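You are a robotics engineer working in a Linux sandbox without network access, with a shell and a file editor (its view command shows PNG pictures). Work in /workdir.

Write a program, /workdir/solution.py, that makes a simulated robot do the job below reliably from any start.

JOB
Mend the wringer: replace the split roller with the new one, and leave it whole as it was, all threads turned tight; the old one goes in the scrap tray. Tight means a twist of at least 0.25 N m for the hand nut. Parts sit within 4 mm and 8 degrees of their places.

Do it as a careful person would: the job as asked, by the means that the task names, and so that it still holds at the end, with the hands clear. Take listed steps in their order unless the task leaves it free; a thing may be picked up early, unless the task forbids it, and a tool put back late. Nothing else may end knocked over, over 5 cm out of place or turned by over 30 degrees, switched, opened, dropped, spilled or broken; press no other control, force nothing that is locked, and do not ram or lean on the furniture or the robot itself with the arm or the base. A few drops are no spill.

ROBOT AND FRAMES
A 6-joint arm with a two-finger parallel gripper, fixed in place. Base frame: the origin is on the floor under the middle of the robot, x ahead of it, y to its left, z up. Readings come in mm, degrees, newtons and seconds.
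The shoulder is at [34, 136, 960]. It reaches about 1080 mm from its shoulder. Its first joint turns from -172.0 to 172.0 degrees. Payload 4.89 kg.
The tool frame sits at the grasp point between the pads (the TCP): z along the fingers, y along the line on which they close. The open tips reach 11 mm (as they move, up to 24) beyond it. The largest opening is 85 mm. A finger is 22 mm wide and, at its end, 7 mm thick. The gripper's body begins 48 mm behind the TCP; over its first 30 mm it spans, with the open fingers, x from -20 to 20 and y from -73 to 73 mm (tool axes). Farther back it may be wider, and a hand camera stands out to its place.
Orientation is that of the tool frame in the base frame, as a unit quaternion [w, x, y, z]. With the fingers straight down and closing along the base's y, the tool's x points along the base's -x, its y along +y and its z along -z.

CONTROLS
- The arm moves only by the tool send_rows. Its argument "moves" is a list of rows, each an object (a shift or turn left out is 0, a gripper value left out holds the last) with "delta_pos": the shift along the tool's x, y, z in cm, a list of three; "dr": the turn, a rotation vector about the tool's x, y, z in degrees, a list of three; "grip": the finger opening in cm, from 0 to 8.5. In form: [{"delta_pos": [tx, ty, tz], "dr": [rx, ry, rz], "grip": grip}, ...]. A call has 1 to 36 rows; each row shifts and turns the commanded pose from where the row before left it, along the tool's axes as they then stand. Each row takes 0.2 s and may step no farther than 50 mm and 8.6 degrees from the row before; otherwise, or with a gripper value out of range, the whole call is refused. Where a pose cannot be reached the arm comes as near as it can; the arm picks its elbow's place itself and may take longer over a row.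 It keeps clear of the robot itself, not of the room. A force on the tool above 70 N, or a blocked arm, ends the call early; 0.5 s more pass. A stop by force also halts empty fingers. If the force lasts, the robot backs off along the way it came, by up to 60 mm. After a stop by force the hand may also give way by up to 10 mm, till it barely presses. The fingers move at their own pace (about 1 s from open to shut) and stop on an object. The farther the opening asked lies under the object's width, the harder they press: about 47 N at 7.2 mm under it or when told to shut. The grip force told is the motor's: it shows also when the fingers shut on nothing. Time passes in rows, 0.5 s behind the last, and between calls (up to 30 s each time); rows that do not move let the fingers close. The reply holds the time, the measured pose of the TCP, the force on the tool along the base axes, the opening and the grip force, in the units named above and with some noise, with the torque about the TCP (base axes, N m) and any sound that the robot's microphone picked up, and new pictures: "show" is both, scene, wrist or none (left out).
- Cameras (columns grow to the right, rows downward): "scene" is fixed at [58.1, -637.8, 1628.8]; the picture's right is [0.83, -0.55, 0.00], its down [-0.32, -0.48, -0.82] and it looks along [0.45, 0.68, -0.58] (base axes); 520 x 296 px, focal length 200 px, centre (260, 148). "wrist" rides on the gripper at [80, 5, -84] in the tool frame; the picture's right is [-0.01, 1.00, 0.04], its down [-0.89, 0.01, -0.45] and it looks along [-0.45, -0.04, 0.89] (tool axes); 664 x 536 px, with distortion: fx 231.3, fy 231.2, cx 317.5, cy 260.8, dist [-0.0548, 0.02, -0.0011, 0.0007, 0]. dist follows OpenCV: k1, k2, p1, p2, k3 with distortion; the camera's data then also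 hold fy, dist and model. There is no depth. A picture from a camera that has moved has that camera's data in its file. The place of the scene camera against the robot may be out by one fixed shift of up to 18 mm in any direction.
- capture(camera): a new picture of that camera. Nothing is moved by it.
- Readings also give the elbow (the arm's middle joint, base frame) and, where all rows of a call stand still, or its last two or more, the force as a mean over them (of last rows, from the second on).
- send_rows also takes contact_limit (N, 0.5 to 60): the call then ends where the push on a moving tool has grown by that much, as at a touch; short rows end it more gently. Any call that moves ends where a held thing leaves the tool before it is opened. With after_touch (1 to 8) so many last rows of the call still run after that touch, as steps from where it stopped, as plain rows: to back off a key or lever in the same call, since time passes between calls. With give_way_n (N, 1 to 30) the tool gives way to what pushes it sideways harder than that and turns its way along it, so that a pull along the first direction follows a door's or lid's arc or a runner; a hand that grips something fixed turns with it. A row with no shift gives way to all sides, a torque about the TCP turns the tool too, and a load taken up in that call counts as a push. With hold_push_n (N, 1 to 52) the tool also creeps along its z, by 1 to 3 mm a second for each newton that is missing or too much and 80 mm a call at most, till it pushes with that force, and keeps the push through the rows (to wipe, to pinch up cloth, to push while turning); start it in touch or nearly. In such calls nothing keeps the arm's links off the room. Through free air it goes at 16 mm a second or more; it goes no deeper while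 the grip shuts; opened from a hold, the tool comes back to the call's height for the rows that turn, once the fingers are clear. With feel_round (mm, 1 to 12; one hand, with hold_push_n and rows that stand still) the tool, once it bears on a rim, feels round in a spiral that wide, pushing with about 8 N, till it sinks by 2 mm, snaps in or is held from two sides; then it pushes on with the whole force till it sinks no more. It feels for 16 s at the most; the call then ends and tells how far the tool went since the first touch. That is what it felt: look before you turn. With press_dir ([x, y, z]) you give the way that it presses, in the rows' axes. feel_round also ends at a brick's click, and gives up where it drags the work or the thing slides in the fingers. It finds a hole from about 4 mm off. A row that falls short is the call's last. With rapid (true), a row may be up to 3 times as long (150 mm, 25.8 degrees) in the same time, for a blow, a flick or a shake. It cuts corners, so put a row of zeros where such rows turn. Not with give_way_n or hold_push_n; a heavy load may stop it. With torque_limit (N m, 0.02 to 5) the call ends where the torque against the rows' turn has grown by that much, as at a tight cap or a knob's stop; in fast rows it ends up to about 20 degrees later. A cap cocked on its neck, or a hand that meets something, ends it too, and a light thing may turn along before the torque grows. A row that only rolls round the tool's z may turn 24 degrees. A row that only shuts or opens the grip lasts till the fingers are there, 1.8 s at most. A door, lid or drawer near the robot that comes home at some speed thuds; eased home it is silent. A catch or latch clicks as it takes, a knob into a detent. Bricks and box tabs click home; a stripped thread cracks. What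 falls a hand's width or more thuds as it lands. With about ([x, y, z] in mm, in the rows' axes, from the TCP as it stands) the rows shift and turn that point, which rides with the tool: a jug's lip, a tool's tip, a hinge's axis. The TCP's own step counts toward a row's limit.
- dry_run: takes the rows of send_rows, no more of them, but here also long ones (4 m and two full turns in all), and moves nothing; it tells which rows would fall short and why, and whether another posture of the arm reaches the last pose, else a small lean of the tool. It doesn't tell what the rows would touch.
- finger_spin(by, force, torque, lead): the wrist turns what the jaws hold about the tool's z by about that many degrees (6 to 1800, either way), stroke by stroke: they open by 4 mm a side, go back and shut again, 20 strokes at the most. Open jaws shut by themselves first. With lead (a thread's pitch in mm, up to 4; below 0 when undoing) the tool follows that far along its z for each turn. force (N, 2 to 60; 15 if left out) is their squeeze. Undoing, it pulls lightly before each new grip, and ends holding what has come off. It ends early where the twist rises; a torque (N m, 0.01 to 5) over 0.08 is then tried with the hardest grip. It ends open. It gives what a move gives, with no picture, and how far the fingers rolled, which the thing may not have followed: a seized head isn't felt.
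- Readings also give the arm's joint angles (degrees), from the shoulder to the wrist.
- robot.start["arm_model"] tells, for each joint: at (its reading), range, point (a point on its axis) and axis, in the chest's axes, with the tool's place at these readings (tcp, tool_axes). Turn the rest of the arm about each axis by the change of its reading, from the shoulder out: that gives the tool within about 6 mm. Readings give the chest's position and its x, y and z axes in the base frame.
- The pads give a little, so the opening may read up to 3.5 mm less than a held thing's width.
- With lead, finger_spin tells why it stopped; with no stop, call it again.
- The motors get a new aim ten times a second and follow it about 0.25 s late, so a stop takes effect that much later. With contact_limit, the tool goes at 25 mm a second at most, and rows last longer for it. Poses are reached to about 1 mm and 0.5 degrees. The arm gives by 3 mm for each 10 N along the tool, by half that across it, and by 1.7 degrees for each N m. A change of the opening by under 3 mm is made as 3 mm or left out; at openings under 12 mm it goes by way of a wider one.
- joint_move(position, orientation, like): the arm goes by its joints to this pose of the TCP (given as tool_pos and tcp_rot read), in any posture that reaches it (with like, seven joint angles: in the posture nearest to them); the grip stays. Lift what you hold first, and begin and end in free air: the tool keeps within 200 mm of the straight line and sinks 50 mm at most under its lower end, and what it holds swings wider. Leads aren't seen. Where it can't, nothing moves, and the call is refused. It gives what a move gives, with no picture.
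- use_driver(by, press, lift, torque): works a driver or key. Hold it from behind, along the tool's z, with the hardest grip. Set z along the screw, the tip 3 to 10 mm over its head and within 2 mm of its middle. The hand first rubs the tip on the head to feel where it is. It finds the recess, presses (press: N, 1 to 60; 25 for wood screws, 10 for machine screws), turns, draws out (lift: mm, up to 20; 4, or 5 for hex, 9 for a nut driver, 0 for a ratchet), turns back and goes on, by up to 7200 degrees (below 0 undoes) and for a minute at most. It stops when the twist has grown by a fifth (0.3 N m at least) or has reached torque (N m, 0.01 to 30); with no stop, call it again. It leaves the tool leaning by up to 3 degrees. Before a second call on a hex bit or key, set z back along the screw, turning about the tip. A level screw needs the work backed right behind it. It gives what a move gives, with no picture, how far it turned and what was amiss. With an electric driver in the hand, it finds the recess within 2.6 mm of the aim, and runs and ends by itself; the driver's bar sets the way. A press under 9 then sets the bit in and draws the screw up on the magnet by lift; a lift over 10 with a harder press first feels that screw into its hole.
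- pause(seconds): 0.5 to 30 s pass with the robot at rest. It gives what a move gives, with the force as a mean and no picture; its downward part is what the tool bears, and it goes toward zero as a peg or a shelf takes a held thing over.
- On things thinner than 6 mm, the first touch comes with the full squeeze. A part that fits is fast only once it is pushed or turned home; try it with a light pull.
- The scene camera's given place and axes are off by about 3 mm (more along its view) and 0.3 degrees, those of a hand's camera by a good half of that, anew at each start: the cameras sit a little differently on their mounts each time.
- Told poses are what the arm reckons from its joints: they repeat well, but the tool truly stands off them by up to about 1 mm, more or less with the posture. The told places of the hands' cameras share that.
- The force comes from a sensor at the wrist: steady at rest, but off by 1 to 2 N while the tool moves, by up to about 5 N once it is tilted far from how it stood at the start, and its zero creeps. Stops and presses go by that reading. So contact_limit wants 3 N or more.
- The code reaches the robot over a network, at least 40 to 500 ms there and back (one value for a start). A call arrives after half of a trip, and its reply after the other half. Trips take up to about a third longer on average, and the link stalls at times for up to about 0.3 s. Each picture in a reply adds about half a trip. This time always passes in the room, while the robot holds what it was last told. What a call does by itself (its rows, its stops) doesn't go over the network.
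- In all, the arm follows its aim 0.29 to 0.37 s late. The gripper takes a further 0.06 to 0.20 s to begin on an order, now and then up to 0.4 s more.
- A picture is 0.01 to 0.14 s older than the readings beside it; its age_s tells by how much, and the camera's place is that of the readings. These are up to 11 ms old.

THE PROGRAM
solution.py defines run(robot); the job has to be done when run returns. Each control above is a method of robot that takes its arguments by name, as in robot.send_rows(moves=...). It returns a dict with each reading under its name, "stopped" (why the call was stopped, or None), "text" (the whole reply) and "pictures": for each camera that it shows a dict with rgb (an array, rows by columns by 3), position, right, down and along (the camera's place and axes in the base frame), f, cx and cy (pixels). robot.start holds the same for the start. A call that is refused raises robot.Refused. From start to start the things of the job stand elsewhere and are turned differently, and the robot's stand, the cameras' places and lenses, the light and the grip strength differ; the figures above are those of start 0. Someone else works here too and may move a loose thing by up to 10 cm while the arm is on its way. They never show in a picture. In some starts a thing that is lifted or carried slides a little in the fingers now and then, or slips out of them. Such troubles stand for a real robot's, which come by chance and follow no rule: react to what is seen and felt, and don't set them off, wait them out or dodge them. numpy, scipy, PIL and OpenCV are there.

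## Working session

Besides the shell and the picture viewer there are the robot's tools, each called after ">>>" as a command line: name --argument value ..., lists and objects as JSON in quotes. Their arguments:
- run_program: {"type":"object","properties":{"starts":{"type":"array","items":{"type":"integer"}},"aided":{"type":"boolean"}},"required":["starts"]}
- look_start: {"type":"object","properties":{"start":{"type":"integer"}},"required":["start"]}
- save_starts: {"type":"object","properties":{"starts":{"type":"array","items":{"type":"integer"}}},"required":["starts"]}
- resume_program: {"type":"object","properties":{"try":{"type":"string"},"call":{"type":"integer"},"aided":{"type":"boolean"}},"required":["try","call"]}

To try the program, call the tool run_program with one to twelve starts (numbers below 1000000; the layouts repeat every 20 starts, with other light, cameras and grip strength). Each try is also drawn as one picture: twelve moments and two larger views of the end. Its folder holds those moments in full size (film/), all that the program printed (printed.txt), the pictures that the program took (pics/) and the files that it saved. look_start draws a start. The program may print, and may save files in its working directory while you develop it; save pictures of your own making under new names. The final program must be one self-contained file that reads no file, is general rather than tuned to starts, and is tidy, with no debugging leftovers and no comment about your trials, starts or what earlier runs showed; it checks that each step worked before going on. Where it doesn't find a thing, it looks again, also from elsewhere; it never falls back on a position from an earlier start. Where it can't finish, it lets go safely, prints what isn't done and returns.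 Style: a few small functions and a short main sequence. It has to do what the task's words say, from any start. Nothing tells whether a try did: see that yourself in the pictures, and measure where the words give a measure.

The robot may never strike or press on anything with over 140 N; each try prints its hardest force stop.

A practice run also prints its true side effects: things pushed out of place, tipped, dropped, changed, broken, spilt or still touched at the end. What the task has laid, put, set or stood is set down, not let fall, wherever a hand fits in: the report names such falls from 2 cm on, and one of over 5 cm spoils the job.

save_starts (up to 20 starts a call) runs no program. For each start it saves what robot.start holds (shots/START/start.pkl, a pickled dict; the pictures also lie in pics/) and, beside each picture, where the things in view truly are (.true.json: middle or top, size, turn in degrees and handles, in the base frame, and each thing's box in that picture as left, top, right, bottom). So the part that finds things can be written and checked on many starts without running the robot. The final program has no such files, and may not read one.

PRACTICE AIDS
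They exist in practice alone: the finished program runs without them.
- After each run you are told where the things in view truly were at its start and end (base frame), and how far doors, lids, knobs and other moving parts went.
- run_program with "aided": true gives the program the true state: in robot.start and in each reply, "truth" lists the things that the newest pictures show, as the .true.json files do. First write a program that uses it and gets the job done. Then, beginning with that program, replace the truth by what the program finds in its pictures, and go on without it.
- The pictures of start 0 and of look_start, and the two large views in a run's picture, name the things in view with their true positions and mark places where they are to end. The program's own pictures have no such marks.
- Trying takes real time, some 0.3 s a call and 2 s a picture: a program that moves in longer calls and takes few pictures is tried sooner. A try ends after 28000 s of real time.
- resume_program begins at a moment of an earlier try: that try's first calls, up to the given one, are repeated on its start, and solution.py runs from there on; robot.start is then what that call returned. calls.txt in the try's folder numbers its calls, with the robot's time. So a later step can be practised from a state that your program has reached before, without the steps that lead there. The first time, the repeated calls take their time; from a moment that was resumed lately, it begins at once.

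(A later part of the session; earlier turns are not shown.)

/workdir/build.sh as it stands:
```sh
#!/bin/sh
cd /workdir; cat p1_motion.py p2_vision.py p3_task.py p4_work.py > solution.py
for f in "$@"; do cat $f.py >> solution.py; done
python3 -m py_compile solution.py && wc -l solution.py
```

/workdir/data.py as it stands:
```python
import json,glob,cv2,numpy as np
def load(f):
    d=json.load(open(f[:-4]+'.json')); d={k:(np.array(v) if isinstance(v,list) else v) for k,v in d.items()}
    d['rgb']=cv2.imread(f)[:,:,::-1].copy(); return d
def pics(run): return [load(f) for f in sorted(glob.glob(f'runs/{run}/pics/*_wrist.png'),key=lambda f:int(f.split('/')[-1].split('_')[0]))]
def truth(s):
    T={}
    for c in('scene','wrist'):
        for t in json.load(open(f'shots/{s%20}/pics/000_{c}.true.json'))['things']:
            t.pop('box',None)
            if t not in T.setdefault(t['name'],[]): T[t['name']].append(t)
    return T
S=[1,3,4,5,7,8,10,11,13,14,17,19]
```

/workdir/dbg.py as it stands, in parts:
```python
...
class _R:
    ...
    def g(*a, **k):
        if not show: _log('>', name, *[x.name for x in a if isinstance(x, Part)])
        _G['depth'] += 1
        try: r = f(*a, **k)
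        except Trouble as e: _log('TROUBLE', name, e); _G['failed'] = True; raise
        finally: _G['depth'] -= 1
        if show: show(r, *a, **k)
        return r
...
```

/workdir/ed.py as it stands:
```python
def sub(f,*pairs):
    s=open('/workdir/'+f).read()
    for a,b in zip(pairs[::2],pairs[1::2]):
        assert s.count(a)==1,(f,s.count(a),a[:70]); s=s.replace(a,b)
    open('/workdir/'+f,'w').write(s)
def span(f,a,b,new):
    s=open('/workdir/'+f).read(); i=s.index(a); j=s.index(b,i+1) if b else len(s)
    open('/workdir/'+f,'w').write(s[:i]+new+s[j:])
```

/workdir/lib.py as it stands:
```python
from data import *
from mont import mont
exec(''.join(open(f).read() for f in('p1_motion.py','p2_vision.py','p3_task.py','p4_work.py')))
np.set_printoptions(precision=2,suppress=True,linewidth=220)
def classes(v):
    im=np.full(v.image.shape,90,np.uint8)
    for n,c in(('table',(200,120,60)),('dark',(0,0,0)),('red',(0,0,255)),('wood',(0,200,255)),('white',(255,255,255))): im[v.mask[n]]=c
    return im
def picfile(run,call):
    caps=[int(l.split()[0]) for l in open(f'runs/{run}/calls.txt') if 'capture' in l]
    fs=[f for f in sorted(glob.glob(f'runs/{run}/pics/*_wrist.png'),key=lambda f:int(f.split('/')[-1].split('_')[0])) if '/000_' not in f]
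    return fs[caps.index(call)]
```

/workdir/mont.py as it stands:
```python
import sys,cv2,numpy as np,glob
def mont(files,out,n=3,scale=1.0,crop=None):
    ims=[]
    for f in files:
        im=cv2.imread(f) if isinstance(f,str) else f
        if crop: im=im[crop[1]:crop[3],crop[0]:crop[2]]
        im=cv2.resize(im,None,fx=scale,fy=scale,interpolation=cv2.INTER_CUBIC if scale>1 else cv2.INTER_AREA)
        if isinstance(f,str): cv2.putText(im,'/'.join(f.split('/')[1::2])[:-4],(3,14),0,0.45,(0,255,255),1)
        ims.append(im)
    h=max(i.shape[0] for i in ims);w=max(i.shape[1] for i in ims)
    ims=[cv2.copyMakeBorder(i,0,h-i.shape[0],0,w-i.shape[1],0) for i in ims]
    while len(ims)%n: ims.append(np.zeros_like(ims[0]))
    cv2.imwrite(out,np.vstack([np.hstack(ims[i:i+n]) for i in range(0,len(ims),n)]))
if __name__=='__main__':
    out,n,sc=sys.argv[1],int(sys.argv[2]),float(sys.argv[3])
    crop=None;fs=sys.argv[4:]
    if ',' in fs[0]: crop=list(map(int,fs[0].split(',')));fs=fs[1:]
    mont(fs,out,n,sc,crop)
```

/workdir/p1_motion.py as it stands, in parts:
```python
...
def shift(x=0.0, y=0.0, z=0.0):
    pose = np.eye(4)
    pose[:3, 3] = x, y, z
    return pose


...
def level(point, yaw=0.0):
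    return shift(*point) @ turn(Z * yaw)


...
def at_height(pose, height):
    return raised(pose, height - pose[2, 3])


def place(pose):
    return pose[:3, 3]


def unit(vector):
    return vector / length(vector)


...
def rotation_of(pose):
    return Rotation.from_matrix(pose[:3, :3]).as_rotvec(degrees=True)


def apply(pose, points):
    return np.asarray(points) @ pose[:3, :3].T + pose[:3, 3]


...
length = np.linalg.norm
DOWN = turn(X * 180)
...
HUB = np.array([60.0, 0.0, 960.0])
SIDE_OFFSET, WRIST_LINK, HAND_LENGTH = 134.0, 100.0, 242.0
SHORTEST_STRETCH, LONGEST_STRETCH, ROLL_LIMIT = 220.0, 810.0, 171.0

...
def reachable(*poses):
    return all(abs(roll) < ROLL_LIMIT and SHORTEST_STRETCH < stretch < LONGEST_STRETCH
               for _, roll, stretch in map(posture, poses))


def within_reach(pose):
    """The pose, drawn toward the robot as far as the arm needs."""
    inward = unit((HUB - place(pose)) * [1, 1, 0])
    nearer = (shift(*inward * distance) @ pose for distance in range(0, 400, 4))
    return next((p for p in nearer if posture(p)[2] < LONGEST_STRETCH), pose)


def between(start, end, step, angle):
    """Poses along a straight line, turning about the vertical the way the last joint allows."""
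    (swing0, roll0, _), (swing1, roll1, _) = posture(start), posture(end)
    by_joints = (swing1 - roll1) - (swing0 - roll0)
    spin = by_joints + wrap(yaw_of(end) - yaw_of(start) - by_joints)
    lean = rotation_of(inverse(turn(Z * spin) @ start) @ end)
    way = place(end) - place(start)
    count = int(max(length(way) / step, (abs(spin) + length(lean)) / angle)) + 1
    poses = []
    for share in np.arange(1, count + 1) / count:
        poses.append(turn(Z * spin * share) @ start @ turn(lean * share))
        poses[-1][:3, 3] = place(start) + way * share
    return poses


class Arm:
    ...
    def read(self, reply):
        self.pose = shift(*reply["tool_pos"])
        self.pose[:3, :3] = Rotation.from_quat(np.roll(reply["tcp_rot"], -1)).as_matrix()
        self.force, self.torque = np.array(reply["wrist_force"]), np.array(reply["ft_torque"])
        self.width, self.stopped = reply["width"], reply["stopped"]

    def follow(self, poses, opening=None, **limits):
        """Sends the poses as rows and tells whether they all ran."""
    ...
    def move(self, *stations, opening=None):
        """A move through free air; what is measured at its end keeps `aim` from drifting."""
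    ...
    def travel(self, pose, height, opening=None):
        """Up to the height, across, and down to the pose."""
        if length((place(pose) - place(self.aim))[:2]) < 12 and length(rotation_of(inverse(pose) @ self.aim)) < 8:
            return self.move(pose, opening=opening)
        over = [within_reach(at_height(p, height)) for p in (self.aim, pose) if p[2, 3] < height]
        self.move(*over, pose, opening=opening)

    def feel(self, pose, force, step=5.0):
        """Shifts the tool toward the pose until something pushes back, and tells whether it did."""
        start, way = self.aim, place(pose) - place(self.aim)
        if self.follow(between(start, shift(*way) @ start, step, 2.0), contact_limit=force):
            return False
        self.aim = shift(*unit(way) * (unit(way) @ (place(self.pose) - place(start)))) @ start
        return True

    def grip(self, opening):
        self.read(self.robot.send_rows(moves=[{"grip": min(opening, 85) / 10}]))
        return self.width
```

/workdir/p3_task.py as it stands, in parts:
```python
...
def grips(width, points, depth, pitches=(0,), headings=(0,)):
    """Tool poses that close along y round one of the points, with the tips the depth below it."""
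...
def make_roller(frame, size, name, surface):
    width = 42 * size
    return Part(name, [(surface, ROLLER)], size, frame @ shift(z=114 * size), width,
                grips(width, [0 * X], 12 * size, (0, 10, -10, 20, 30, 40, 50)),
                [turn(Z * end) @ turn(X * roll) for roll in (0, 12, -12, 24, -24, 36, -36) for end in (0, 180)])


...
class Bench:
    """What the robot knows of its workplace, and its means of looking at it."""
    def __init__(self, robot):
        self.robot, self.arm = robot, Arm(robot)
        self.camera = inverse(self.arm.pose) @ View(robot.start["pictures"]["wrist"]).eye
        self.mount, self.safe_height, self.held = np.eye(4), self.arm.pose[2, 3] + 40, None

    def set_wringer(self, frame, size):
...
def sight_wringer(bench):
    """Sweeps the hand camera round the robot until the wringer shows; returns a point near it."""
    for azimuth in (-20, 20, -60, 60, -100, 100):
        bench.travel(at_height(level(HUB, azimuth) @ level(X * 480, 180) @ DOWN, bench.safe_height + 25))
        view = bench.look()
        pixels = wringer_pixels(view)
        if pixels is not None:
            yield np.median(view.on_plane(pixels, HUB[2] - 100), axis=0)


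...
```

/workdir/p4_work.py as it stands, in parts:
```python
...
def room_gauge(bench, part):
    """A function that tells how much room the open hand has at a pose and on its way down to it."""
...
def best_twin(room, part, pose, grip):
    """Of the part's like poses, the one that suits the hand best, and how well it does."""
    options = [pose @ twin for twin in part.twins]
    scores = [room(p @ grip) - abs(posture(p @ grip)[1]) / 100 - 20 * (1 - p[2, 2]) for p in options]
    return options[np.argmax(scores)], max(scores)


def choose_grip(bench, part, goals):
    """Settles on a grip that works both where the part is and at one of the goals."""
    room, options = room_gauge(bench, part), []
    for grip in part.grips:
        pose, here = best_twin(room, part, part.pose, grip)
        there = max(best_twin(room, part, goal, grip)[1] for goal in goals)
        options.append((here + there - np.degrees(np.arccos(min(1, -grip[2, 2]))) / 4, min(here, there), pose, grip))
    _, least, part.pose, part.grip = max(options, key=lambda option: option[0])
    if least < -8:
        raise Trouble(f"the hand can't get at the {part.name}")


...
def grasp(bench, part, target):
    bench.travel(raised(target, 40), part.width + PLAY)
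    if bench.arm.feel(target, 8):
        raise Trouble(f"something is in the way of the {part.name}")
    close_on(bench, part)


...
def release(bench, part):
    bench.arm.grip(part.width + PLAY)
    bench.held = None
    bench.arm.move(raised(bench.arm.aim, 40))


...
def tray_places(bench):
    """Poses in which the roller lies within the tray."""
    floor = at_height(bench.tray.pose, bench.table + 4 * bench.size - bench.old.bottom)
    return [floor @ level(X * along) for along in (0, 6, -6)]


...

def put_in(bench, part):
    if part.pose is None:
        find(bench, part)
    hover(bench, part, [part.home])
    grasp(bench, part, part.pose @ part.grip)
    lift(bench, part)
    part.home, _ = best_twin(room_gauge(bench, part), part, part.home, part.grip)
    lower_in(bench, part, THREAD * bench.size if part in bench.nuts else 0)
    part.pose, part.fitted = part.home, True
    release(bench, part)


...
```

View /workdir/v/a.png

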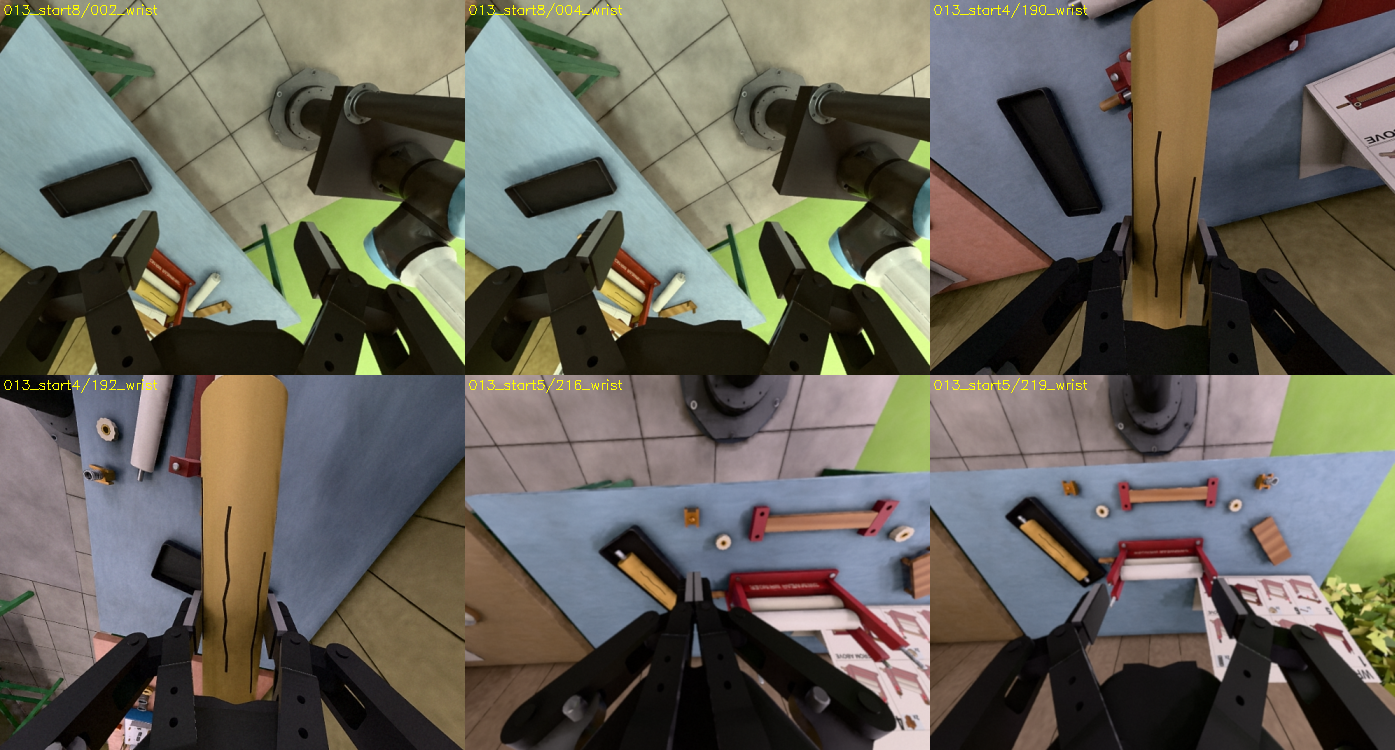

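```bash
cd /workdir && head -n 4 runs/013_start8/log.txt | cut -c1-220; python3 - <<'EOF'
from lib import *
import pickle
for s in list(range(22))+[28,40,48,1008]:
    d=pickle.load(open(f'shots/{s}/start.pkl','rb')); print(s,d['tool_pos'],np.round(d['joint angles']),d['elbow'],np.round(d['pictures']['scene']['position']))
EOF
```

```text
   1    2  TEXT out of reach, approached as far as the arm can: row 1 (row 1: the arm would meet the robot's body; short by 25.0 mm and 0.0 degrees)
   3    3   TEXT out of reach, approached as far as the arm can: row 1 (row 1: the arm would meet the robot's body; short by 10.0 mm and 0.0 degrees)
   5    4   TEXT out of reach, approached as far as the arm can: row 1 (row 1: the arm would meet the robot's body; short by 21.0 mm and 0.0 degrees)
   7    6   TEXT out of reach, approached as far as the arm can: row 1 (row 1: the arm would meet the robot's body; short by 38.0 mm and 0.0 degrees)
0 [393.3, 199.9, 1183.8] [ 11. -17.   0.  98.  82.  90.  11.] [-63.1, -15.9, 1367.0] [  58. -638. 1629.]
1 [546.7, -124.8, 1108.8] [-30.  -1.   0.  96.  95.  90. -30.] [58.0, 9.1, 1385.3] [ 233.  489. 1372.]
2 [190.3, -338.7, 1290.2] [-91. -16.   0.  82.  65.  90. -91.] [68.0, 119.1, 1367.9] [  58. -507. 1485.]
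3 [511.2, -230.8, 1162.3] [-42.  -0.   0.  88.  87.  90. -42.] [62.9, 7.1, 1385.0] [ 391.  636. 1400.]
4 [150.1, -437.3, 1234.0] [-96.  -7.   0.  84.  76.  90. -96.] [73.0, 54.2, 1381.0] [ 391.  487. 1623.]
5 [556.0, -121.6, 1121.7] [-29.   0.   0.  93.  93.  90. -29.] [64.9, 5.1, 1385.1] [ 217. -641. 1539.]
6 [203.5, -522.4, 1162.9] [-89.   4.   0.  82.  87.  90. -89.] [67.8, -33.1, 1384.0] [ 406.  489. 1565.]
7 [-3.2, -474.3, 1176.2] [-114.   -4.    0.   89.   85.   90. -114.] [78.9, 26.0, 1384.0] [ 219. -646. 1637.]
8 [-9.5, -474.2, 1185.2] [-115.   -4.    0.   88.   84.   90. -115.] [79.0, 24.1, 1383.8] [  54. -642. 1453.]
9 [-20.5, -473.6, 1217.2] [-116.   -3.    0.   82.   79.   90. -116.] [77.0, 17.9, 1383.9] [ 409.  486. 1645.]
10 [472.0, -264.5, 1199.8] [-49.  -2.   0.  84.  82.  90. -49.] [54.0, 18.0, 1385.1] [ 402.  633. 1501.]
11 [237.9, -363.6, 1205.3] [-83. -14.   0.  93.  79.  90. -83.] [55.0, 103.0, 1372.0] [ 229.  487. 1556.]
12 [205.8, -529.5, 1151.7] [-89.   6.   0.  83.  88.  90. -89.] [68.0, -39.9, 1382.9] [ 394.  486. 1620.]
13 [469.3, -66.6, 1274.8] [-28. -10.   0.  79.  69.  90. -28.] [-2.1, 41.0, 1377.9] [ 403.  633. 1502.]
14 [404.4, -286.8, 1057.8] [-57.  -8.   0. 110. 102.  90. -57.] [35.8, 50.9, 1381.1] [ 411.  636. 1356.]
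15 [469.3, 156.3, 1173.3] [  3. -10.   0.  95.  85.  90.   3.] [-13.8, 3.1, 1379.0] [  55. -637. 1463.]
16 [151.5, -477.7, 1132.0] [-95.  -3.   0.  95.  92.  90. -95.] [68.9, 24.0, 1384.0] [  58. -653. 1368.]
17 [548.9, -114.0, 1183.5] [-29.  -1.   0.  85.  84.  90. -29.] [58.2, 8.9, 1385.1] [ 218.  632. 1409.]
18 [246.0, -300.6, 1282.4] [-80. -18.   0.  84.  66.  90. -80.] [45.0, 131.0, 1364.1] [ 405.  487. 1499.]
19 [309.8, -440.4, 1102.1] [-76.  -0.   0.  96.  96.  90. -76.] [65.9, 3.1, 1385.0] [ 404.  634. 1530.]
20 [471.5, 50.1, 1278.6] [-12. -10.   0.  79.  69.  90. -12.] [-10.0, 22.0, 1379.0] [  53. -488. 1626.]
21 [289.7, -479.9, 1170.5] [-79.   3.   0.  83.  86.  90. -79.] [71.1, -22.0, 1384.1] [ 410.  487. 1371.]
28 [-38.3, -561.0, 1170.8] [-114.    8.    0.   77.   85.   90. -114.] [41.2, -59.9, 1380.0] [  51. -508. 1613.]
40 [218.8, 420.5, 1238.5] [52. -7.  0. 82. 75. 90. 52.] [23.1, -35.0, 1382.0] [  55. -486. 1469.]
48 [357.9, -296.3, 1247.7] [-64. -10.   0.  84.  73.  90. -63.] [31.9, 73.0, 1378.2] [ 408.  634. 1466.]
1008 [537.5, -160.1, 1205.6] [-34.   0.   0.  81.  80.  90. -34.] [64.0, 6.0, 1385.0] [ 400.  632. 1467.]
```

```bash
cd /workdir && python3 mont.py v/a.png 3 0.8 runs/013_start8/film/00* runs/013_start8/film/11* runs/013_start4/film/11* runs/013_start3/film/10* runs/013_start5/film/11* runs/013_start1/film/11*
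```

```text
(no output)
```

View /workdir/v/a.png

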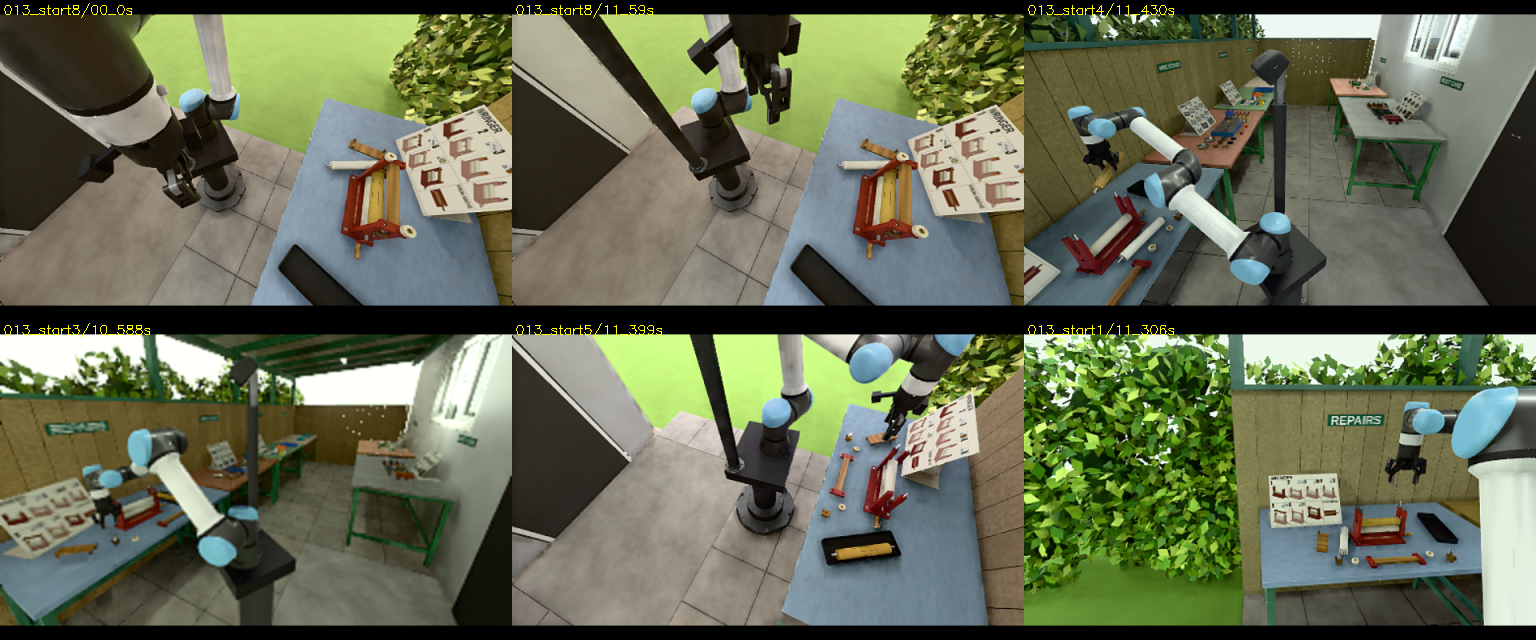

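```bash
cd /workdir
python3 - <<'EOF'
from ed import *
sub('p1_motion.py','SHORTEST_STRETCH, LONGEST_STRETCH, ROLL_LIMIT = 220.0, 810.0, 171.0','SHORTEST_STRETCH, LONGEST_STRETCH, ROLL_LIMIT, MAST_SWING = 220.0, 810.0, 171.0, -108.0',
'''    return all(abs(roll) < ROLL_LIMIT and SHORTEST_STRETCH < stretch < LONGEST_STRETCH
               for _, roll, stretch in map(posture, poses))''','''    return all(swing > MAST_SWING and abs(roll) < ROLL_LIMIT and SHORTEST_STRETCH < stretch < LONGEST_STRETCH
               for swing, roll, stretch in map(posture, poses))''',
'''        self.width, self.stopped = reply["width"], reply["stopped"]
''','''        self.width = reply["width"]
        self.stopped = reply["stopped"] or ("out of reach" in reply["text"] and "out of reach")
''',
'''        poses = []
        for start, end in zip((self.aim,) + stations, stations):
            poses += between(start, end, 45.0, 8.4) + [end]
        if not self.follow(poses, opening):''','''        poses = [self.aim]
        for station in stations:
            for pose in [within_reach(p) for p in between(poses[-1], station, 42.0, 8.0)[:-1]] + [station] * 2:
                poses += between(poses[-1], pose, 48.0, 8.5)
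        if not self.follow(poses[1:], opening):''')
sub('p3_task.py','bench.travel(at_height(level(HUB, azimuth) @ level(X * 480, 180) @ DOWN, bench.safe_height + 25))',
'''station = level(HUB, azimuth) @ level([480, 0, 280], 180) @ DOWN
        bench.arm.move(at_height(station, bench.arm.aim[2, 3]), station)''',
'self.arm.pose[2, 3] + 40, None','HUB[2] + 230, None',
'grips(width, [0 * X], 12 * size, (0, 10, -10, 20, 30, 40, 50))','grips(width, np.outer((0, 20, -20, 40), X), 12 * size, (0, 10, -10, 20, 30, 40, 50))')
sub('p4_work.py','''        options.append((here + there - np.degrees(np.arccos(min(1, -grip[2, 2]))) / 4, min(here, there), pose, grip))''',
'''        awkward = 15 * length(grip[:2, 2]) + length(apply(grip, Z * 12)[:2]) / 4
        options.append((here + there - awkward, min(here, there), pose, grip))''')
EOF
cat > t5.py <<'EOF'
from lib import *
import time
for s in range(20):
    T=truth(s);b=T['top bar'][0];k=b['size'][0]/275
    B=Bench.__new__(Bench);B.held=None;B.set_wringer(level(np.array(b['centre'])-Z*198*k,b['yaw']),k)
    B.parts=[B.old,B.new];t=T['wring scrap'][0];n=T['new roller'][0]
    B.new.pose=level(n['centre'],n['yaw']);print(s,'k%.2f'%k,end=' ')
    def show(p,goals):
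        t0=time.time()
        try: choose_grip(B,p,goals)
        except Trouble: print('FAIL',end=' ')
        room=room_gauge(B,p);g=p.grip
        print('[x%.0f p%.0f roll%.0f room %.0f %.0f]'%(apply(g,Z*12)[0],rotation_of(g@DOWN)[1],np.degrees(np.arccos(min(1,p.pose[2,2]))),room(p.pose@g),max(best_twin(room,p,x,g)[1] for x in goals)),end=' ');return time.time()-t0
    for far in (0,50):
        B.tray.pose=level(t['top']+far*unit((t['top']-HUB)*[1,1,0]),t['yaw']+90);B.old.pose=B.old.home
        dt=show(B.old,tray_places(B))
    B.parts=[B.new];show(B.new,[B.new.home]);print('%.0fs'%dt)
EOF
python3 t5.py
```

```text
0 k1.00 [x-0 p-10 roll0 room 12 12] [x-0 p-10 roll0 room 12 12] [x-0 p-10 roll0 room 12 11] 2s
1 k0.87 [x40 p10 roll12 room -7 11] FAIL [x23 p30 roll0 room -10 11] [x-20 p-10 roll12 room 11 11] 2s
2 k1.04 [x0 p0 roll0 room 11 11] [x0 p0 roll0 room 11 11] [x0 p0 roll0 room 12 10] 2s
3 k0.93 [x-20 p-10 roll0 room 12 10] FAIL [x42 p30 roll12 room -8 12] [x-0 p-10 roll12 room 12 11] 1s
4 k1.00 [x-0 p-10 roll0 room 12 10] [x-0 p-10 roll0 room 12 10] [x-0 p-10 roll0 room 12 11] 2s
5 k0.93 [x-0 p-10 roll0 room 12 11] [x-0 p-10 roll0 room 12 11] [x-0 p-10 roll0 room 12 11] 2s
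6 k0.95 [x-0 p-10 roll0 room 12 12] [x-0 p-10 roll0 room 12 12] [x-0 p-10 roll0 room 12 11] 2s
7 k1.05 [x0 p0 roll0 room 12 12] [x0 p0 roll0 room 12 12] [x0 p0 roll0 room 12 11] 2s
8 k0.99 [x-0 p-10 roll0 room 12 12] [x-0 p-10 roll0 room 12 10] [x-0 p-10 roll12 room 10 11] 1s
9 k1.00 [x-0 p-10 roll0 room 12 11] [x-0 p-10 roll0 room 12 11] [x-0 p-10 roll0 room 12 11] 2s
10 k1.13 [x0 p0 roll0 room 12 12] [x0 p0 roll0 room 12 12] [x0 p0 roll0 room 12 11] 1s
11 k0.92 [x-0 p-10 roll0 room 12 12] [x-0 p-10 roll0 room 12 12] [x-0 p-10 roll12 room 8 11] 2s
12 k0.97 [x-0 p-10 roll0 room 12 12] [x-0 p-10 roll0 room 12 12] [x-0 p-10 roll12 room 12 11] 2s
13 k1.08 [x0 p0 roll0 room 12 12] [x0 p0 roll0 room 12 10] [x0 p0 roll0 room 12 11] 1s
14 k0.86 [x-20 p0 roll0 room 11 12] [x-20 p0 roll0 room 11 12] [x-20 p0 roll0 room 12 10] 2s
15 k1.06 [x0 p0 roll0 room 12 11] [x0 p0 roll0 room 12 11] [x0 p0 roll24 room 6 11] 2s
16 k0.89 [x-0 p-10 roll0 room 11 11] [x-0 p-10 roll0 room 11 10] [x0 p0 roll12 room 12 -1] 2s
17 k0.96 [x-0 p-10 roll0 room 12 12] [x-0 p-10 roll0 room 12 12] [x-0 p-10 roll0 room 12 11] 2s
18 k1.09 [x0 p0 roll0 room 12 11] [x0 p-10 roll0 room 12 10] [x0 p0 roll0 room 12 11] 2s
19 k0.93 [x-0 p-10 roll0 room 12 12] [x-0 p-10 roll0 room 12 12] [x-0 p-10 roll0 room 12 11] 2s
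```

```bash
cd /workdir && python3 - <<'EOF'
from ed import *
sub('p3_task.py','(0, 10, -10, 20, 30, 40, 50)','(0, -10, 10, -20, -30, -40)')
sub('p4_work.py','''def put_in(bench, part):
    if part.pose is None:''','''def make_way(bench, block):
    """Slides the roller away from the block's seat, as the block would come down on its end."""
    roller = bench.new
    choose_grip(bench, roller, [roller.pose])
    grasp(bench, roller, roller.pose @ roller.grip)
    away = unit((place(roller.home) - place(block.home)) * [1, 1, 0])
    bench.arm.feel(shift(*away * 5) @ bench.arm.aim, 12, 1)
    release(bench, roller)


def put_in(bench, part):
    if part in bench.blocks:
        make_way(bench, part)
    if part.pose is None:''')
EOF
python3 t5.py | sed -n '2p;4p;17p;19p'; ./build.sh dbg
```

```text
1 k0.87 [x-1 p-20 roll0 room 10 10] [x-23 p-30 roll12 room -5 10] [x-20 p-10 roll12 room 11 11] 1s
3 k0.93 [x-1 p-20 roll0 room 11 11] [x-2 p-30 roll0 room 7 10] [x-0 p-10 roll12 room 12 11] 1s
16 k0.89 [x-0 p-10 roll0 room 11 11] [x-0 p-10 roll0 room 11 10] [x0 p0 roll12 room 12 -1] 1s
18 k1.09 [x0 p0 roll0 room 12 11] [x0 p-10 roll0 room 12 10] [x0 p0 roll0 room 12 11] 1s
1020 solution.py
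```

>>> run_program --starts '[1,2,3,6,7,8,11,14,15,16,17,18]' --aided true

```text
start 1: the program ran to its end; ended at 781 s after 312 calls; force stops 0; side effects: none; picture: runs/014_start1/film.png
truly, at the start (base frame, mm): new roller middle [788.0, -407.0, 716.0], turned 124.0 degrees; bearing block middle [764.0, -468.0, 822.0], turned -126.0 degrees; top bar middle [700.0, -556.0, 869.0], turned -126.0 degrees; hand nut middle [746.0, -455.0, 886.0], turned -157.0 degrees; split roller middle [700.0, -556.0, 797.0], turned -126.0 degrees; wring scrap top [542.0, -889.0, 701.0], turned -140.0 degrees
truly, at the end (base frame, mm): new roller middle [699.0, -557.0, 797.0], turned -126.0 degrees; bearing block middle [764.0, -468.0, 822.0], turned -126.0 degrees; bearing block middle [637.0, -644.0, 822.0], turned -126.0 degrees; top bar middle [701.0, -556.0, 869.0], turned -126.0 degrees; hand nut middle [746.0, -455.0, 886.0], turned 81.0 degrees; hand nut middle [655.0, -657.0, 885.0], turned 6.0 degrees; split roller middle [551.0, -875.0, 719.0], turned 130.0 degrees; wring scrap top [543.0, -889.0, 701.0], turned -140.0 degrees; wringer crank middle [694.0, -565.0, 758.0], turned to 0.0 degrees (shut 0.0, open 360.0); roller cradle middle [858.0, -331.0, 710.0], turned -143.0 degrees
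truly, parts that move: wringer crank turns from 0 (shut) to 360 (open) degrees: 0 at the start, 0 to 0 on the way, 0 at the end

start 2: the program ran to its end; ended at 248 s after 101 calls; force stops 0; side effects: none; picture: runs/014_start2/film.png
truly, at the start (base frame, mm): new roller middle [760.0, -306.0, 820.0], turned -54.0 degrees; bearing block middle [691.0, -426.0, 938.0], turned -139.0 degrees; pressure spring middle [691.0, -426.0, 969.0], turned -139.0 degrees; bearing block middle [497.0, -598.0, 938.0], turned -139.0 degrees; top bar middle [594.0, -512.0, 995.0], turned -139.0 degrees; hand nut middle [674.0, -407.0, 1015.0], turned 16.0 degrees; hand nut middle [514.0, -617.0, 1016.0], turned -132.0 degrees; split roller middle [594.0, -512.0, 909.0], turned -139.0 degrees; wring scrap top [291.0, -864.0, 794.0], turned -111.0 degrees
truly, at the end (base frame, mm): new roller middle [760.0, -306.0, 820.0], turned -54.0 degrees; bearing block middle [691.0, -426.0, 938.0], turned -139.0 degrees; pressure spring middle [691.0, -426.0, 969.0], turned -139.0 degrees; bearing block middle [497.0, -598.0, 938.0], turned -139.0 degrees; pressure spring middle [497.0, -598.0, 969.0], turned -139.0 degrees; top bar middle [594.0, -512.0, 995.0], turned -139.0 degrees; hand nut middle [623.0, -241.0, 800.0], turned 60.0 degrees; hand nut middle [363.0, -536.0, 800.0], turned -74.0 degrees; split roller middle [594.0, -512.0, 909.0], turned -139.0 degrees; wring scrap top [291.0, -864.0, 794.0], turned -111.0 degrees; wringer crank middle [584.0, -521.0, 862.0], turned to 0.0 degrees (shut 0.0, open 360.0); roller cradle middle [760.0, -305.0, 805.0], turned -144.0 degrees
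truly, parts that move: wringer crank turns from 0 (shut) to 360 (open) degrees: 0 at the start, 0 to 0 on the way, 0 at the end
Not done: the top bar does not come up

start 3: the program ran to its end; ended at 1128 s after 421 calls; force stops 0; side effects: none; picture: runs/014_start3/film.png
truly, at the start (base frame, mm): new roller middle [473.0, -597.0, 736.0], turned -21.0 degrees; bearing block middle [526.0, -691.0, 849.0], turned -148.0 degrees; pressure spring middle [526.0, -691.0, 876.0], turned -148.0 degrees; top bar middle [428.0, -753.0, 900.0], turned -148.0 degrees; hand nut middle [514.0, -672.0, 919.0], turned 110.0 degrees; split roller middle [428.0, -753.0, 822.0], turned -148.0 degrees; wring scrap top [208.0, -977.0, 720.0], turned -148.0 degrees
truly, at the end (base frame, mm): new roller middle [426.0, -753.0, 822.0], turned -148.0 degrees; bearing block middle [527.0, -692.0, 849.0], turned -148.0 degrees; pressure spring middle [526.0, -692.0, 876.0], turned -148.0 degrees; bearing block middle [329.0, -815.0, 849.0], turned -148.0 degrees; pressure spring middle [329.0, -815.0, 876.0], turned -148.0 degrees; top bar middle [429.0, -753.0, 900.0], turned -148.0 degrees; hand nut middle [514.0, -672.0, 917.0], turned -126.0 degrees; hand nut middle [342.0, -834.0, 917.0], turned -129.0 degrees; split roller middle [207.0, -970.0, 740.0], turned 122.0 degrees; wring scrap top [209.0, -978.0, 720.0], turned -148.0 degrees; wringer crank middle [418.0, -759.0, 781.0], turned to 0.0 degrees (shut 0.0, open 360.0)
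truly, parts that move: wringer crank turns from 0 (shut) to 360 (open) degrees: 0 at the start, 0 to 0 on the way, 0 at the end

start 6: the program ran to its end; ended at 904 s after 358 calls; force stops 0; side effects: none; picture: runs/014_start6/film.png
truly, at the start (base frame, mm): new roller middle [611.0, -463.0, 745.0], turned -58.0 degrees; bearing block middle [593.0, -590.0, 860.0], turned -149.0 degrees; pressure spring middle [593.0, -590.0, 888.0], turned -149.0 degrees; bearing block middle [392.0, -713.0, 860.0], turned -149.0 degrees; pressure spring middle [392.0, -713.0, 888.0], turned -149.0 degrees; top bar middle [493.0, -651.0, 912.0], turned -149.0 degrees; hand nut middle [581.0, -570.0, 932.0], turned -172.0 degrees; hand nut middle [404.0, -733.0, 930.0], turned -123.0 degrees; split roller middle [493.0, -651.0, 833.0], turned -149.0 degrees; wring scrap top [109.0, -806.0, 729.0], turned -148.0 degrees
truly, at the end (base frame, mm): new roller middle [491.0, -652.0, 833.0], turned -148.0 degrees; bearing block middle [594.0, -590.0, 860.0], turned -149.0 degrees; bearing block middle [392.0, -713.0, 860.0], turned -148.0 degrees; pressure spring middle [392.0, -714.0, 888.0], turned -148.0 degrees; top bar middle [493.0, -652.0, 912.0], turned -149.0 degrees; hand nut middle [581.0, -570.0, 929.0], turned 144.0 degrees; hand nut middle [404.0, -733.0, 929.0], turned 179.0 degrees; split roller middle [118.0, -809.0, 748.0], turned -58.0 degrees; wring scrap top [110.0, -807.0, 729.0], turned -148.0 degrees; wringer crank middle [483.0, -658.0, 790.0], turned to 0.0 degrees (shut 0.0, open 360.0)
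truly, parts that move: wringer crank turns from 0 (shut) to 360 (open) degrees: 0 at the start, 0 to 0 on the way, 0 at the end

start 7: the program ran to its end; ended at 882 s after 325 calls; force stops 0; side effects: none; picture: runs/014_start7/film.png
truly, at the start (base frame, mm): new roller middle [677.0, -405.0, 805.0], turned -67.0 degrees; bearing block middle [418.0, -674.0, 933.0], turned -146.0 degrees; pressure spring middle [418.0, -674.0, 964.0], turned -146.0 degrees; top bar middle [527.0, -601.0, 991.0], turned -146.0 degrees; hand nut middle [621.0, -507.0, 1013.0], turned 132.0 degrees; hand nut middle [432.0, -696.0, 1011.0], turned -24.0 degrees; split roller middle [527.0, -601.0, 903.0], turned -146.0 degrees; wring scrap top [203.0, -816.0, 787.0], turned -163.0 degrees
truly, at the end (base frame, mm): new roller middle [525.0, -602.0, 903.0], turned -146.0 degrees; bearing block middle [635.0, -528.0, 933.0], turned -146.0 degrees; pressure spring middle [636.0, -529.0, 964.0], turned -146.0 degrees; bearing block middle [417.0, -675.0, 933.0], turned -146.0 degrees; pressure spring middle [418.0, -675.0, 964.0], turned -146.0 degrees; top bar middle [527.0, -602.0, 991.0], turned -146.0 degrees; hand nut middle [621.0, -507.0, 1010.0], turned 173.0 degrees; hand nut middle [432.0, -696.0, 1010.0], turned -20.0 degrees; split roller middle [209.0, -820.0, 809.0], turned -74.0 degrees; wring scrap top [203.0, -816.0, 787.0], turned -163.0 degrees; wringer crank middle [516.0, -609.0, 856.0], turned to 0.0 degrees (shut 0.0, open 360.0)
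truly, parts that move: wringer crank turns from 0 (shut) to 360 (open) degrees: 0 at the start, 0 to 0 on the way, 0 at the end

start 8: the program ran to its end; ended at 488 s after 190 calls; force stops 0; side effects: wring block0 is still touched; picture: runs/014_start8/film.png
truly, at the start (base frame, mm): new roller middle [652.0, -530.0, 789.0], turned -25.0 degrees; bearing block middle [633.0, -618.0, 910.0], turned -141.0 degrees; bearing block middle [441.0, -772.0, 910.0], turned -141.0 degrees; top bar middle [537.0, -695.0, 964.0], turned -141.0 degrees; hand nut middle [617.0, -599.0, 983.0], turned -82.0 degrees; hand nut middle [456.0, -791.0, 982.0], turned 1.0 degrees; split roller middle [537.0, -695.0, 881.0], turned -141.0 degrees; wring scrap top [207.0, -851.0, 772.0], turned -159.0 degrees
truly, at the end (base frame, mm): new roller middle [652.0, -530.0, 789.0], turned -25.0 degrees; bearing block middle [622.0, -605.0, 1018.0], turned -141.0 degrees; pressure spring middle [621.0, -604.0, 1047.0], turned -141.0 degrees; bearing block middle [381.0, -645.0, 791.0], turned -141.0 degrees; pressure spring middle [381.0, -645.0, 820.0], turned -142.0 degrees; top bar middle [380.0, -545.0, 777.0], turned -141.0 degrees; hand nut middle [526.0, -423.0, 778.0], turned -28.0 degrees; hand nut middle [287.0, -725.0, 778.0], turned -103.0 degrees; split roller middle [537.0, -695.0, 881.0], turned -141.0 degrees; wring scrap top [207.0, -851.0, 772.0], turned -159.0 degrees; wringer crank middle [527.0, -703.0, 837.0], turned to 0.0 degrees (shut 0.0, open 360.0); roller cradle middle [795.0, -489.0, 782.0], turned -147.0 degrees; leaflet middle [948.0, -733.0, 903.0], turned -126.0 degrees
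truly, parts that move: wringer crank turns from 0 (shut) to 360 (open) degrees: 0 at the start, 0 to 0 on the way, 0 at the end
Not done: the bearing block does not come up

start 11: the program ran to its end; ended at 884 s after 314 calls; force stops 0; side effects: none; picture: runs/014_start11/film.png
truly, at the start (base frame, mm): new roller middle [700.0, -42.0, 735.0], turned -174.0 degrees; bearing block middle [712.0, -112.0, 847.0], turned -103.0 degrees; pressure spring middle [712.0, -112.0, 874.0], turned -103.0 degrees; bearing block middle [660.0, -335.0, 847.0], turned -103.0 degrees; top bar middle [686.0, -224.0, 897.0], turned -103.0 degrees; hand nut middle [689.0, -107.0, 914.0], turned -103.0 degrees; hand nut middle [682.0, -340.0, 915.0], turned 140.0 degrees; split roller middle [686.0, -224.0, 820.0], turned -103.0 degrees; wring scrap top [557.0, -540.0, 719.0], turned -123.0 degrees
truly, at the end (base frame, mm): new roller middle [685.0, -225.0, 820.0], turned 77.0 degrees; bearing block middle [712.0, -112.0, 847.0], turned -103.0 degrees; bearing block middle [660.0, -336.0, 847.0], turned -103.0 degrees; top bar middle [685.0, -223.0, 897.0], turned -103.0 degrees; hand nut middle [689.0, -107.0, 914.0], turned -176.0 degrees; hand nut middle [682.0, -340.0, 914.0], turned 111.0 degrees; split roller middle [555.0, -551.0, 738.0], turned -32.0 degrees; wring scrap top [558.0, -540.0, 719.0], turned -123.0 degrees; wringer crank middle [683.0, -235.0, 779.0], turned to 0.0 degrees (shut 0.0, open 360.0)
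truly, parts that move: wringer crank turns from 0 (shut) to 360 (open) degrees: 0 at the start, 0 to 0 on the way, 0 at the end

start 14: the program ran to its end; ended at 124 s after 54 calls; force stops 0; side effects: none; picture: runs/014_start14/film.png
truly, at the start (base frame, mm): new roller middle [689.0, -399.0, 700.0], turned 148.0 degrees; bearing block middle [441.0, -605.0, 804.0], turned -139.0 degrees; pressure spring middle [441.0, -605.0, 830.0], turned -139.0 degrees; top bar middle [521.0, -534.0, 851.0], turned -139.0 degrees; hand nut middle [455.0, -621.0, 869.0], turned -155.0 degrees; split roller middle [521.0, -534.0, 780.0], turned -139.0 degrees; wring scrap top [375.0, -759.0, 685.0], turned -129.0 degrees; wringer crank middle [513.0, -541.0, 741.0], turned to 0.0 degrees (shut 0.0, open 360.0)
truly, at the end (base frame, mm): 
truly, parts that move: wringer crank turns from 0 (shut) to 360 (open) degrees: 0 at the start, 0 to 0.7 on the way, 0.7 at the end
Not done: a move was stopped (stopped in row 23: the held thing left the tool; the commanded pose is now the measured one)

start 15: the program ran to its end; ended at 643 s after 221 calls; force stops 0; side effects: none; picture: runs/014_start15/film.png
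truly, at the start (base frame, mm): new roller middle [721.0, 110.0, 784.0], turned -154.0 degrees; bearing block middle [786.0, 59.0, 913.0], turned -87.0 degrees; pressure spring middle [786.0, 59.0, 944.0], turned -87.0 degrees; bearing block middle [801.0, -205.0, 913.0], turned -87.0 degrees; top bar middle [793.0, -73.0, 971.0], turned -87.0 degrees; hand nut middle [759.0, 57.0, 992.0], turned -136.0 degrees; hand nut middle [827.0, -204.0, 993.0], turned -56.0 degrees; split roller middle [793.0, -73.0, 882.0], turned -87.0 degrees; wring scrap top [742.0, -508.0, 766.0], turned -65.0 degrees
truly, at the end (base frame, mm): new roller middle [794.0, -75.0, 882.0], turned 93.0 degrees; bearing block middle [786.0, 58.0, 913.0], turned -87.0 degrees; pressure spring middle [787.0, 58.0, 944.0], turned -87.0 degrees; bearing block middle [801.0, -206.0, 913.0], turned -87.0 degrees; pressure spring middle [802.0, -206.0, 944.0], turned -87.0 degrees; top bar middle [606.0, -143.0, 771.0], turned -95.0 degrees; hand nut middle [562.0, 119.0, 772.0], turned -102.0 degrees; hand nut middle [673.0, -341.0, 772.0], turned 15.0 degrees; split roller middle [745.0, -504.0, 788.0], turned 25.0 degrees; wring scrap top [742.0, -508.0, 766.0], turned -65.0 degrees; wringer crank middle [794.0, -87.0, 835.0], turned to 0.0 degrees (shut 0.0, open 360.0)
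truly, parts that move: wringer crank turns from 0 (shut) to 360 (open) degrees: 0 at the start, 0 to 0 on the way, 0 at the end
Not done: a move was stopped (stopped in row 5: the held thing left the tool; the commanded pose is now the measured one)

start 16: the program ran to its end; ended at 877 s after 352 calls; force stops 0; side effects: none; picture: runs/014_start16/film.png
truly, at the start (base frame, mm): new roller middle [851.0, -468.0, 719.0], turned -42.0 degrees; bearing block middle [560.0, -659.0, 828.0], turned -149.0 degrees; pressure spring middle [560.0, -659.0, 854.0], turned -149.0 degrees; bearing block middle [369.0, -773.0, 828.0], turned -149.0 degrees; top bar middle [465.0, -716.0, 877.0], turned -149.0 degrees; hand nut middle [548.0, -639.0, 894.0], turned -10.0 degrees; hand nut middle [381.0, -792.0, 893.0], turned -28.0 degrees; split roller middle [465.0, -716.0, 802.0], turned -149.0 degrees; wring scrap top [185.0, -915.0, 704.0], turned -135.0 degrees
truly, at the end (base frame, mm): new roller middle [463.0, -716.0, 802.0], turned -149.0 degrees; bearing block middle [560.0, -659.0, 828.0], turned -149.0 degrees; bearing block middle [369.0, -773.0, 828.0], turned -149.0 degrees; top bar middle [465.0, -716.0, 877.0], turned -149.0 degrees; hand nut middle [548.0, -639.0, 893.0], turned -3.0 degrees; hand nut middle [381.0, -792.0, 893.0], turned -20.0 degrees; split roller middle [174.0, -918.0, 723.0], turned 136.0 degrees; wring scrap top [185.0, -915.0, 704.0], turned -135.0 degrees; wringer crank middle [455.0, -721.0, 762.0], turned to 0.0 degrees (shut 0.0, open 360.0)
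truly, parts that move: wringer crank turns from 0 (shut) to 360 (open) degrees: 0 at the start, 0 to 0 on the way, 0 at the end

start 17: the program ran to its end; ended at 495 s after 225 calls; force stops 0; side effects: wring roller is still touched; picture: runs/014_start17/film.png
truly, at the start (base frame, mm): new roller middle [339.0, -503.0, 737.0], turned -145.0 degrees; bearing block middle [543.0, -506.0, 854.0], turned -149.0 degrees; pressure spring middle [543.0, -506.0, 882.0], turned -149.0 degrees; top bar middle [441.0, -566.0, 906.0], turned -149.0 degrees; hand nut middle [531.0, -485.0, 926.0], turned -128.0 degrees; split roller middle [441.0, -566.0, 826.0], turned -149.0 degrees; wring scrap top [133.0, -716.0, 721.0], turned -178.0 degrees
truly, at the end (base frame, mm): new roller middle [569.0, -339.0, 1051.0], turned -56.0 degrees; bearing block middle [569.0, -252.0, 739.0], turned -150.0 degrees; pressure spring middle [568.0, -252.0, 767.0], turned -150.0 degrees; top bar middle [341.0, -398.0, 726.0], turned -149.0 degrees; hand nut middle [518.0, -323.0, 726.0], turned -82.0 degrees; hand nut middle [186.0, -508.0, 726.0], turned 21.0 degrees; split roller middle [151.0, -720.0, 741.0], turned -88.0 degrees; roller cradle middle [663.0, -364.0, 731.0], turned -112.0 degrees; wringer crank middle [430.0, -573.0, 784.0], turned to -0.2 degrees (shut 0.0, open 360.0)
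truly, parts that move: wringer crank turns from 0 (shut) to 360 (open) degrees: 0 at the start, -0.2 to 0 on the way, -0.2 at the end
Not done: the new roller does not go into its place

start 18: the program ran to its end; ended at 837 s after 368 calls; force stops 0; side effects: wring nut0 is still touched; picture: runs/014_start18/film.png
truly, at the start (base frame, mm): new roller middle [830.0, 175.0, 822.0], turned 9.0 degrees; bearing block middle [808.0, -10.0, 947.0], turned -99.0 degrees; pressure spring middle [808.0, -10.0, 979.0], turned -99.0 degrees; bearing block middle [765.0, -280.0, 947.0], turned -99.0 degrees; top bar middle [787.0, -145.0, 1007.0], turned -99.0 degrees; hand nut middle [781.0, -6.0, 1028.0], turned 60.0 degrees; hand nut middle [792.0, -284.0, 1028.0], turned 150.0 degrees; split roller middle [787.0, -145.0, 916.0], turned -99.0 degrees; wring scrap top [778.0, -583.0, 795.0], turned -103.0 degrees
truly, at the end (base frame, mm): new roller middle [787.0, -147.0, 916.0], turned -99.0 degrees; bearing block middle [809.0, -10.0, 947.0], turned -99.0 degrees; pressure spring middle [809.0, -10.0, 979.0], turned -99.0 degrees; bearing block middle [765.0, -280.0, 947.0], turned -99.0 degrees; pressure spring middle [765.0, -280.0, 979.0], turned -99.0 degrees; top bar middle [787.0, -144.0, 1007.0], turned -99.0 degrees; hand nut middle [691.0, 123.0, 1132.0], turned 61.0 degrees; hand nut middle [792.0, -284.0, 1037.0], turned 172.0 degrees; split roller middle [785.0, -580.0, 818.0], turned -13.0 degrees; wring scrap top [779.0, -584.0, 795.0], turned -103.0 degrees; roller cradle middle [830.0, 174.0, 806.0], turned -81.0 degrees; wringer crank middle [784.0, -159.0, 867.0], turned to 0.0 degrees (shut 0.0, open 360.0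)
truly, parts that move: wringer crank turns from 0 (shut) to 360 (open) degrees: 0 at the start, 0 to 0 on the way, 0 at the end
Not done: the hand nut does not go into its place
```

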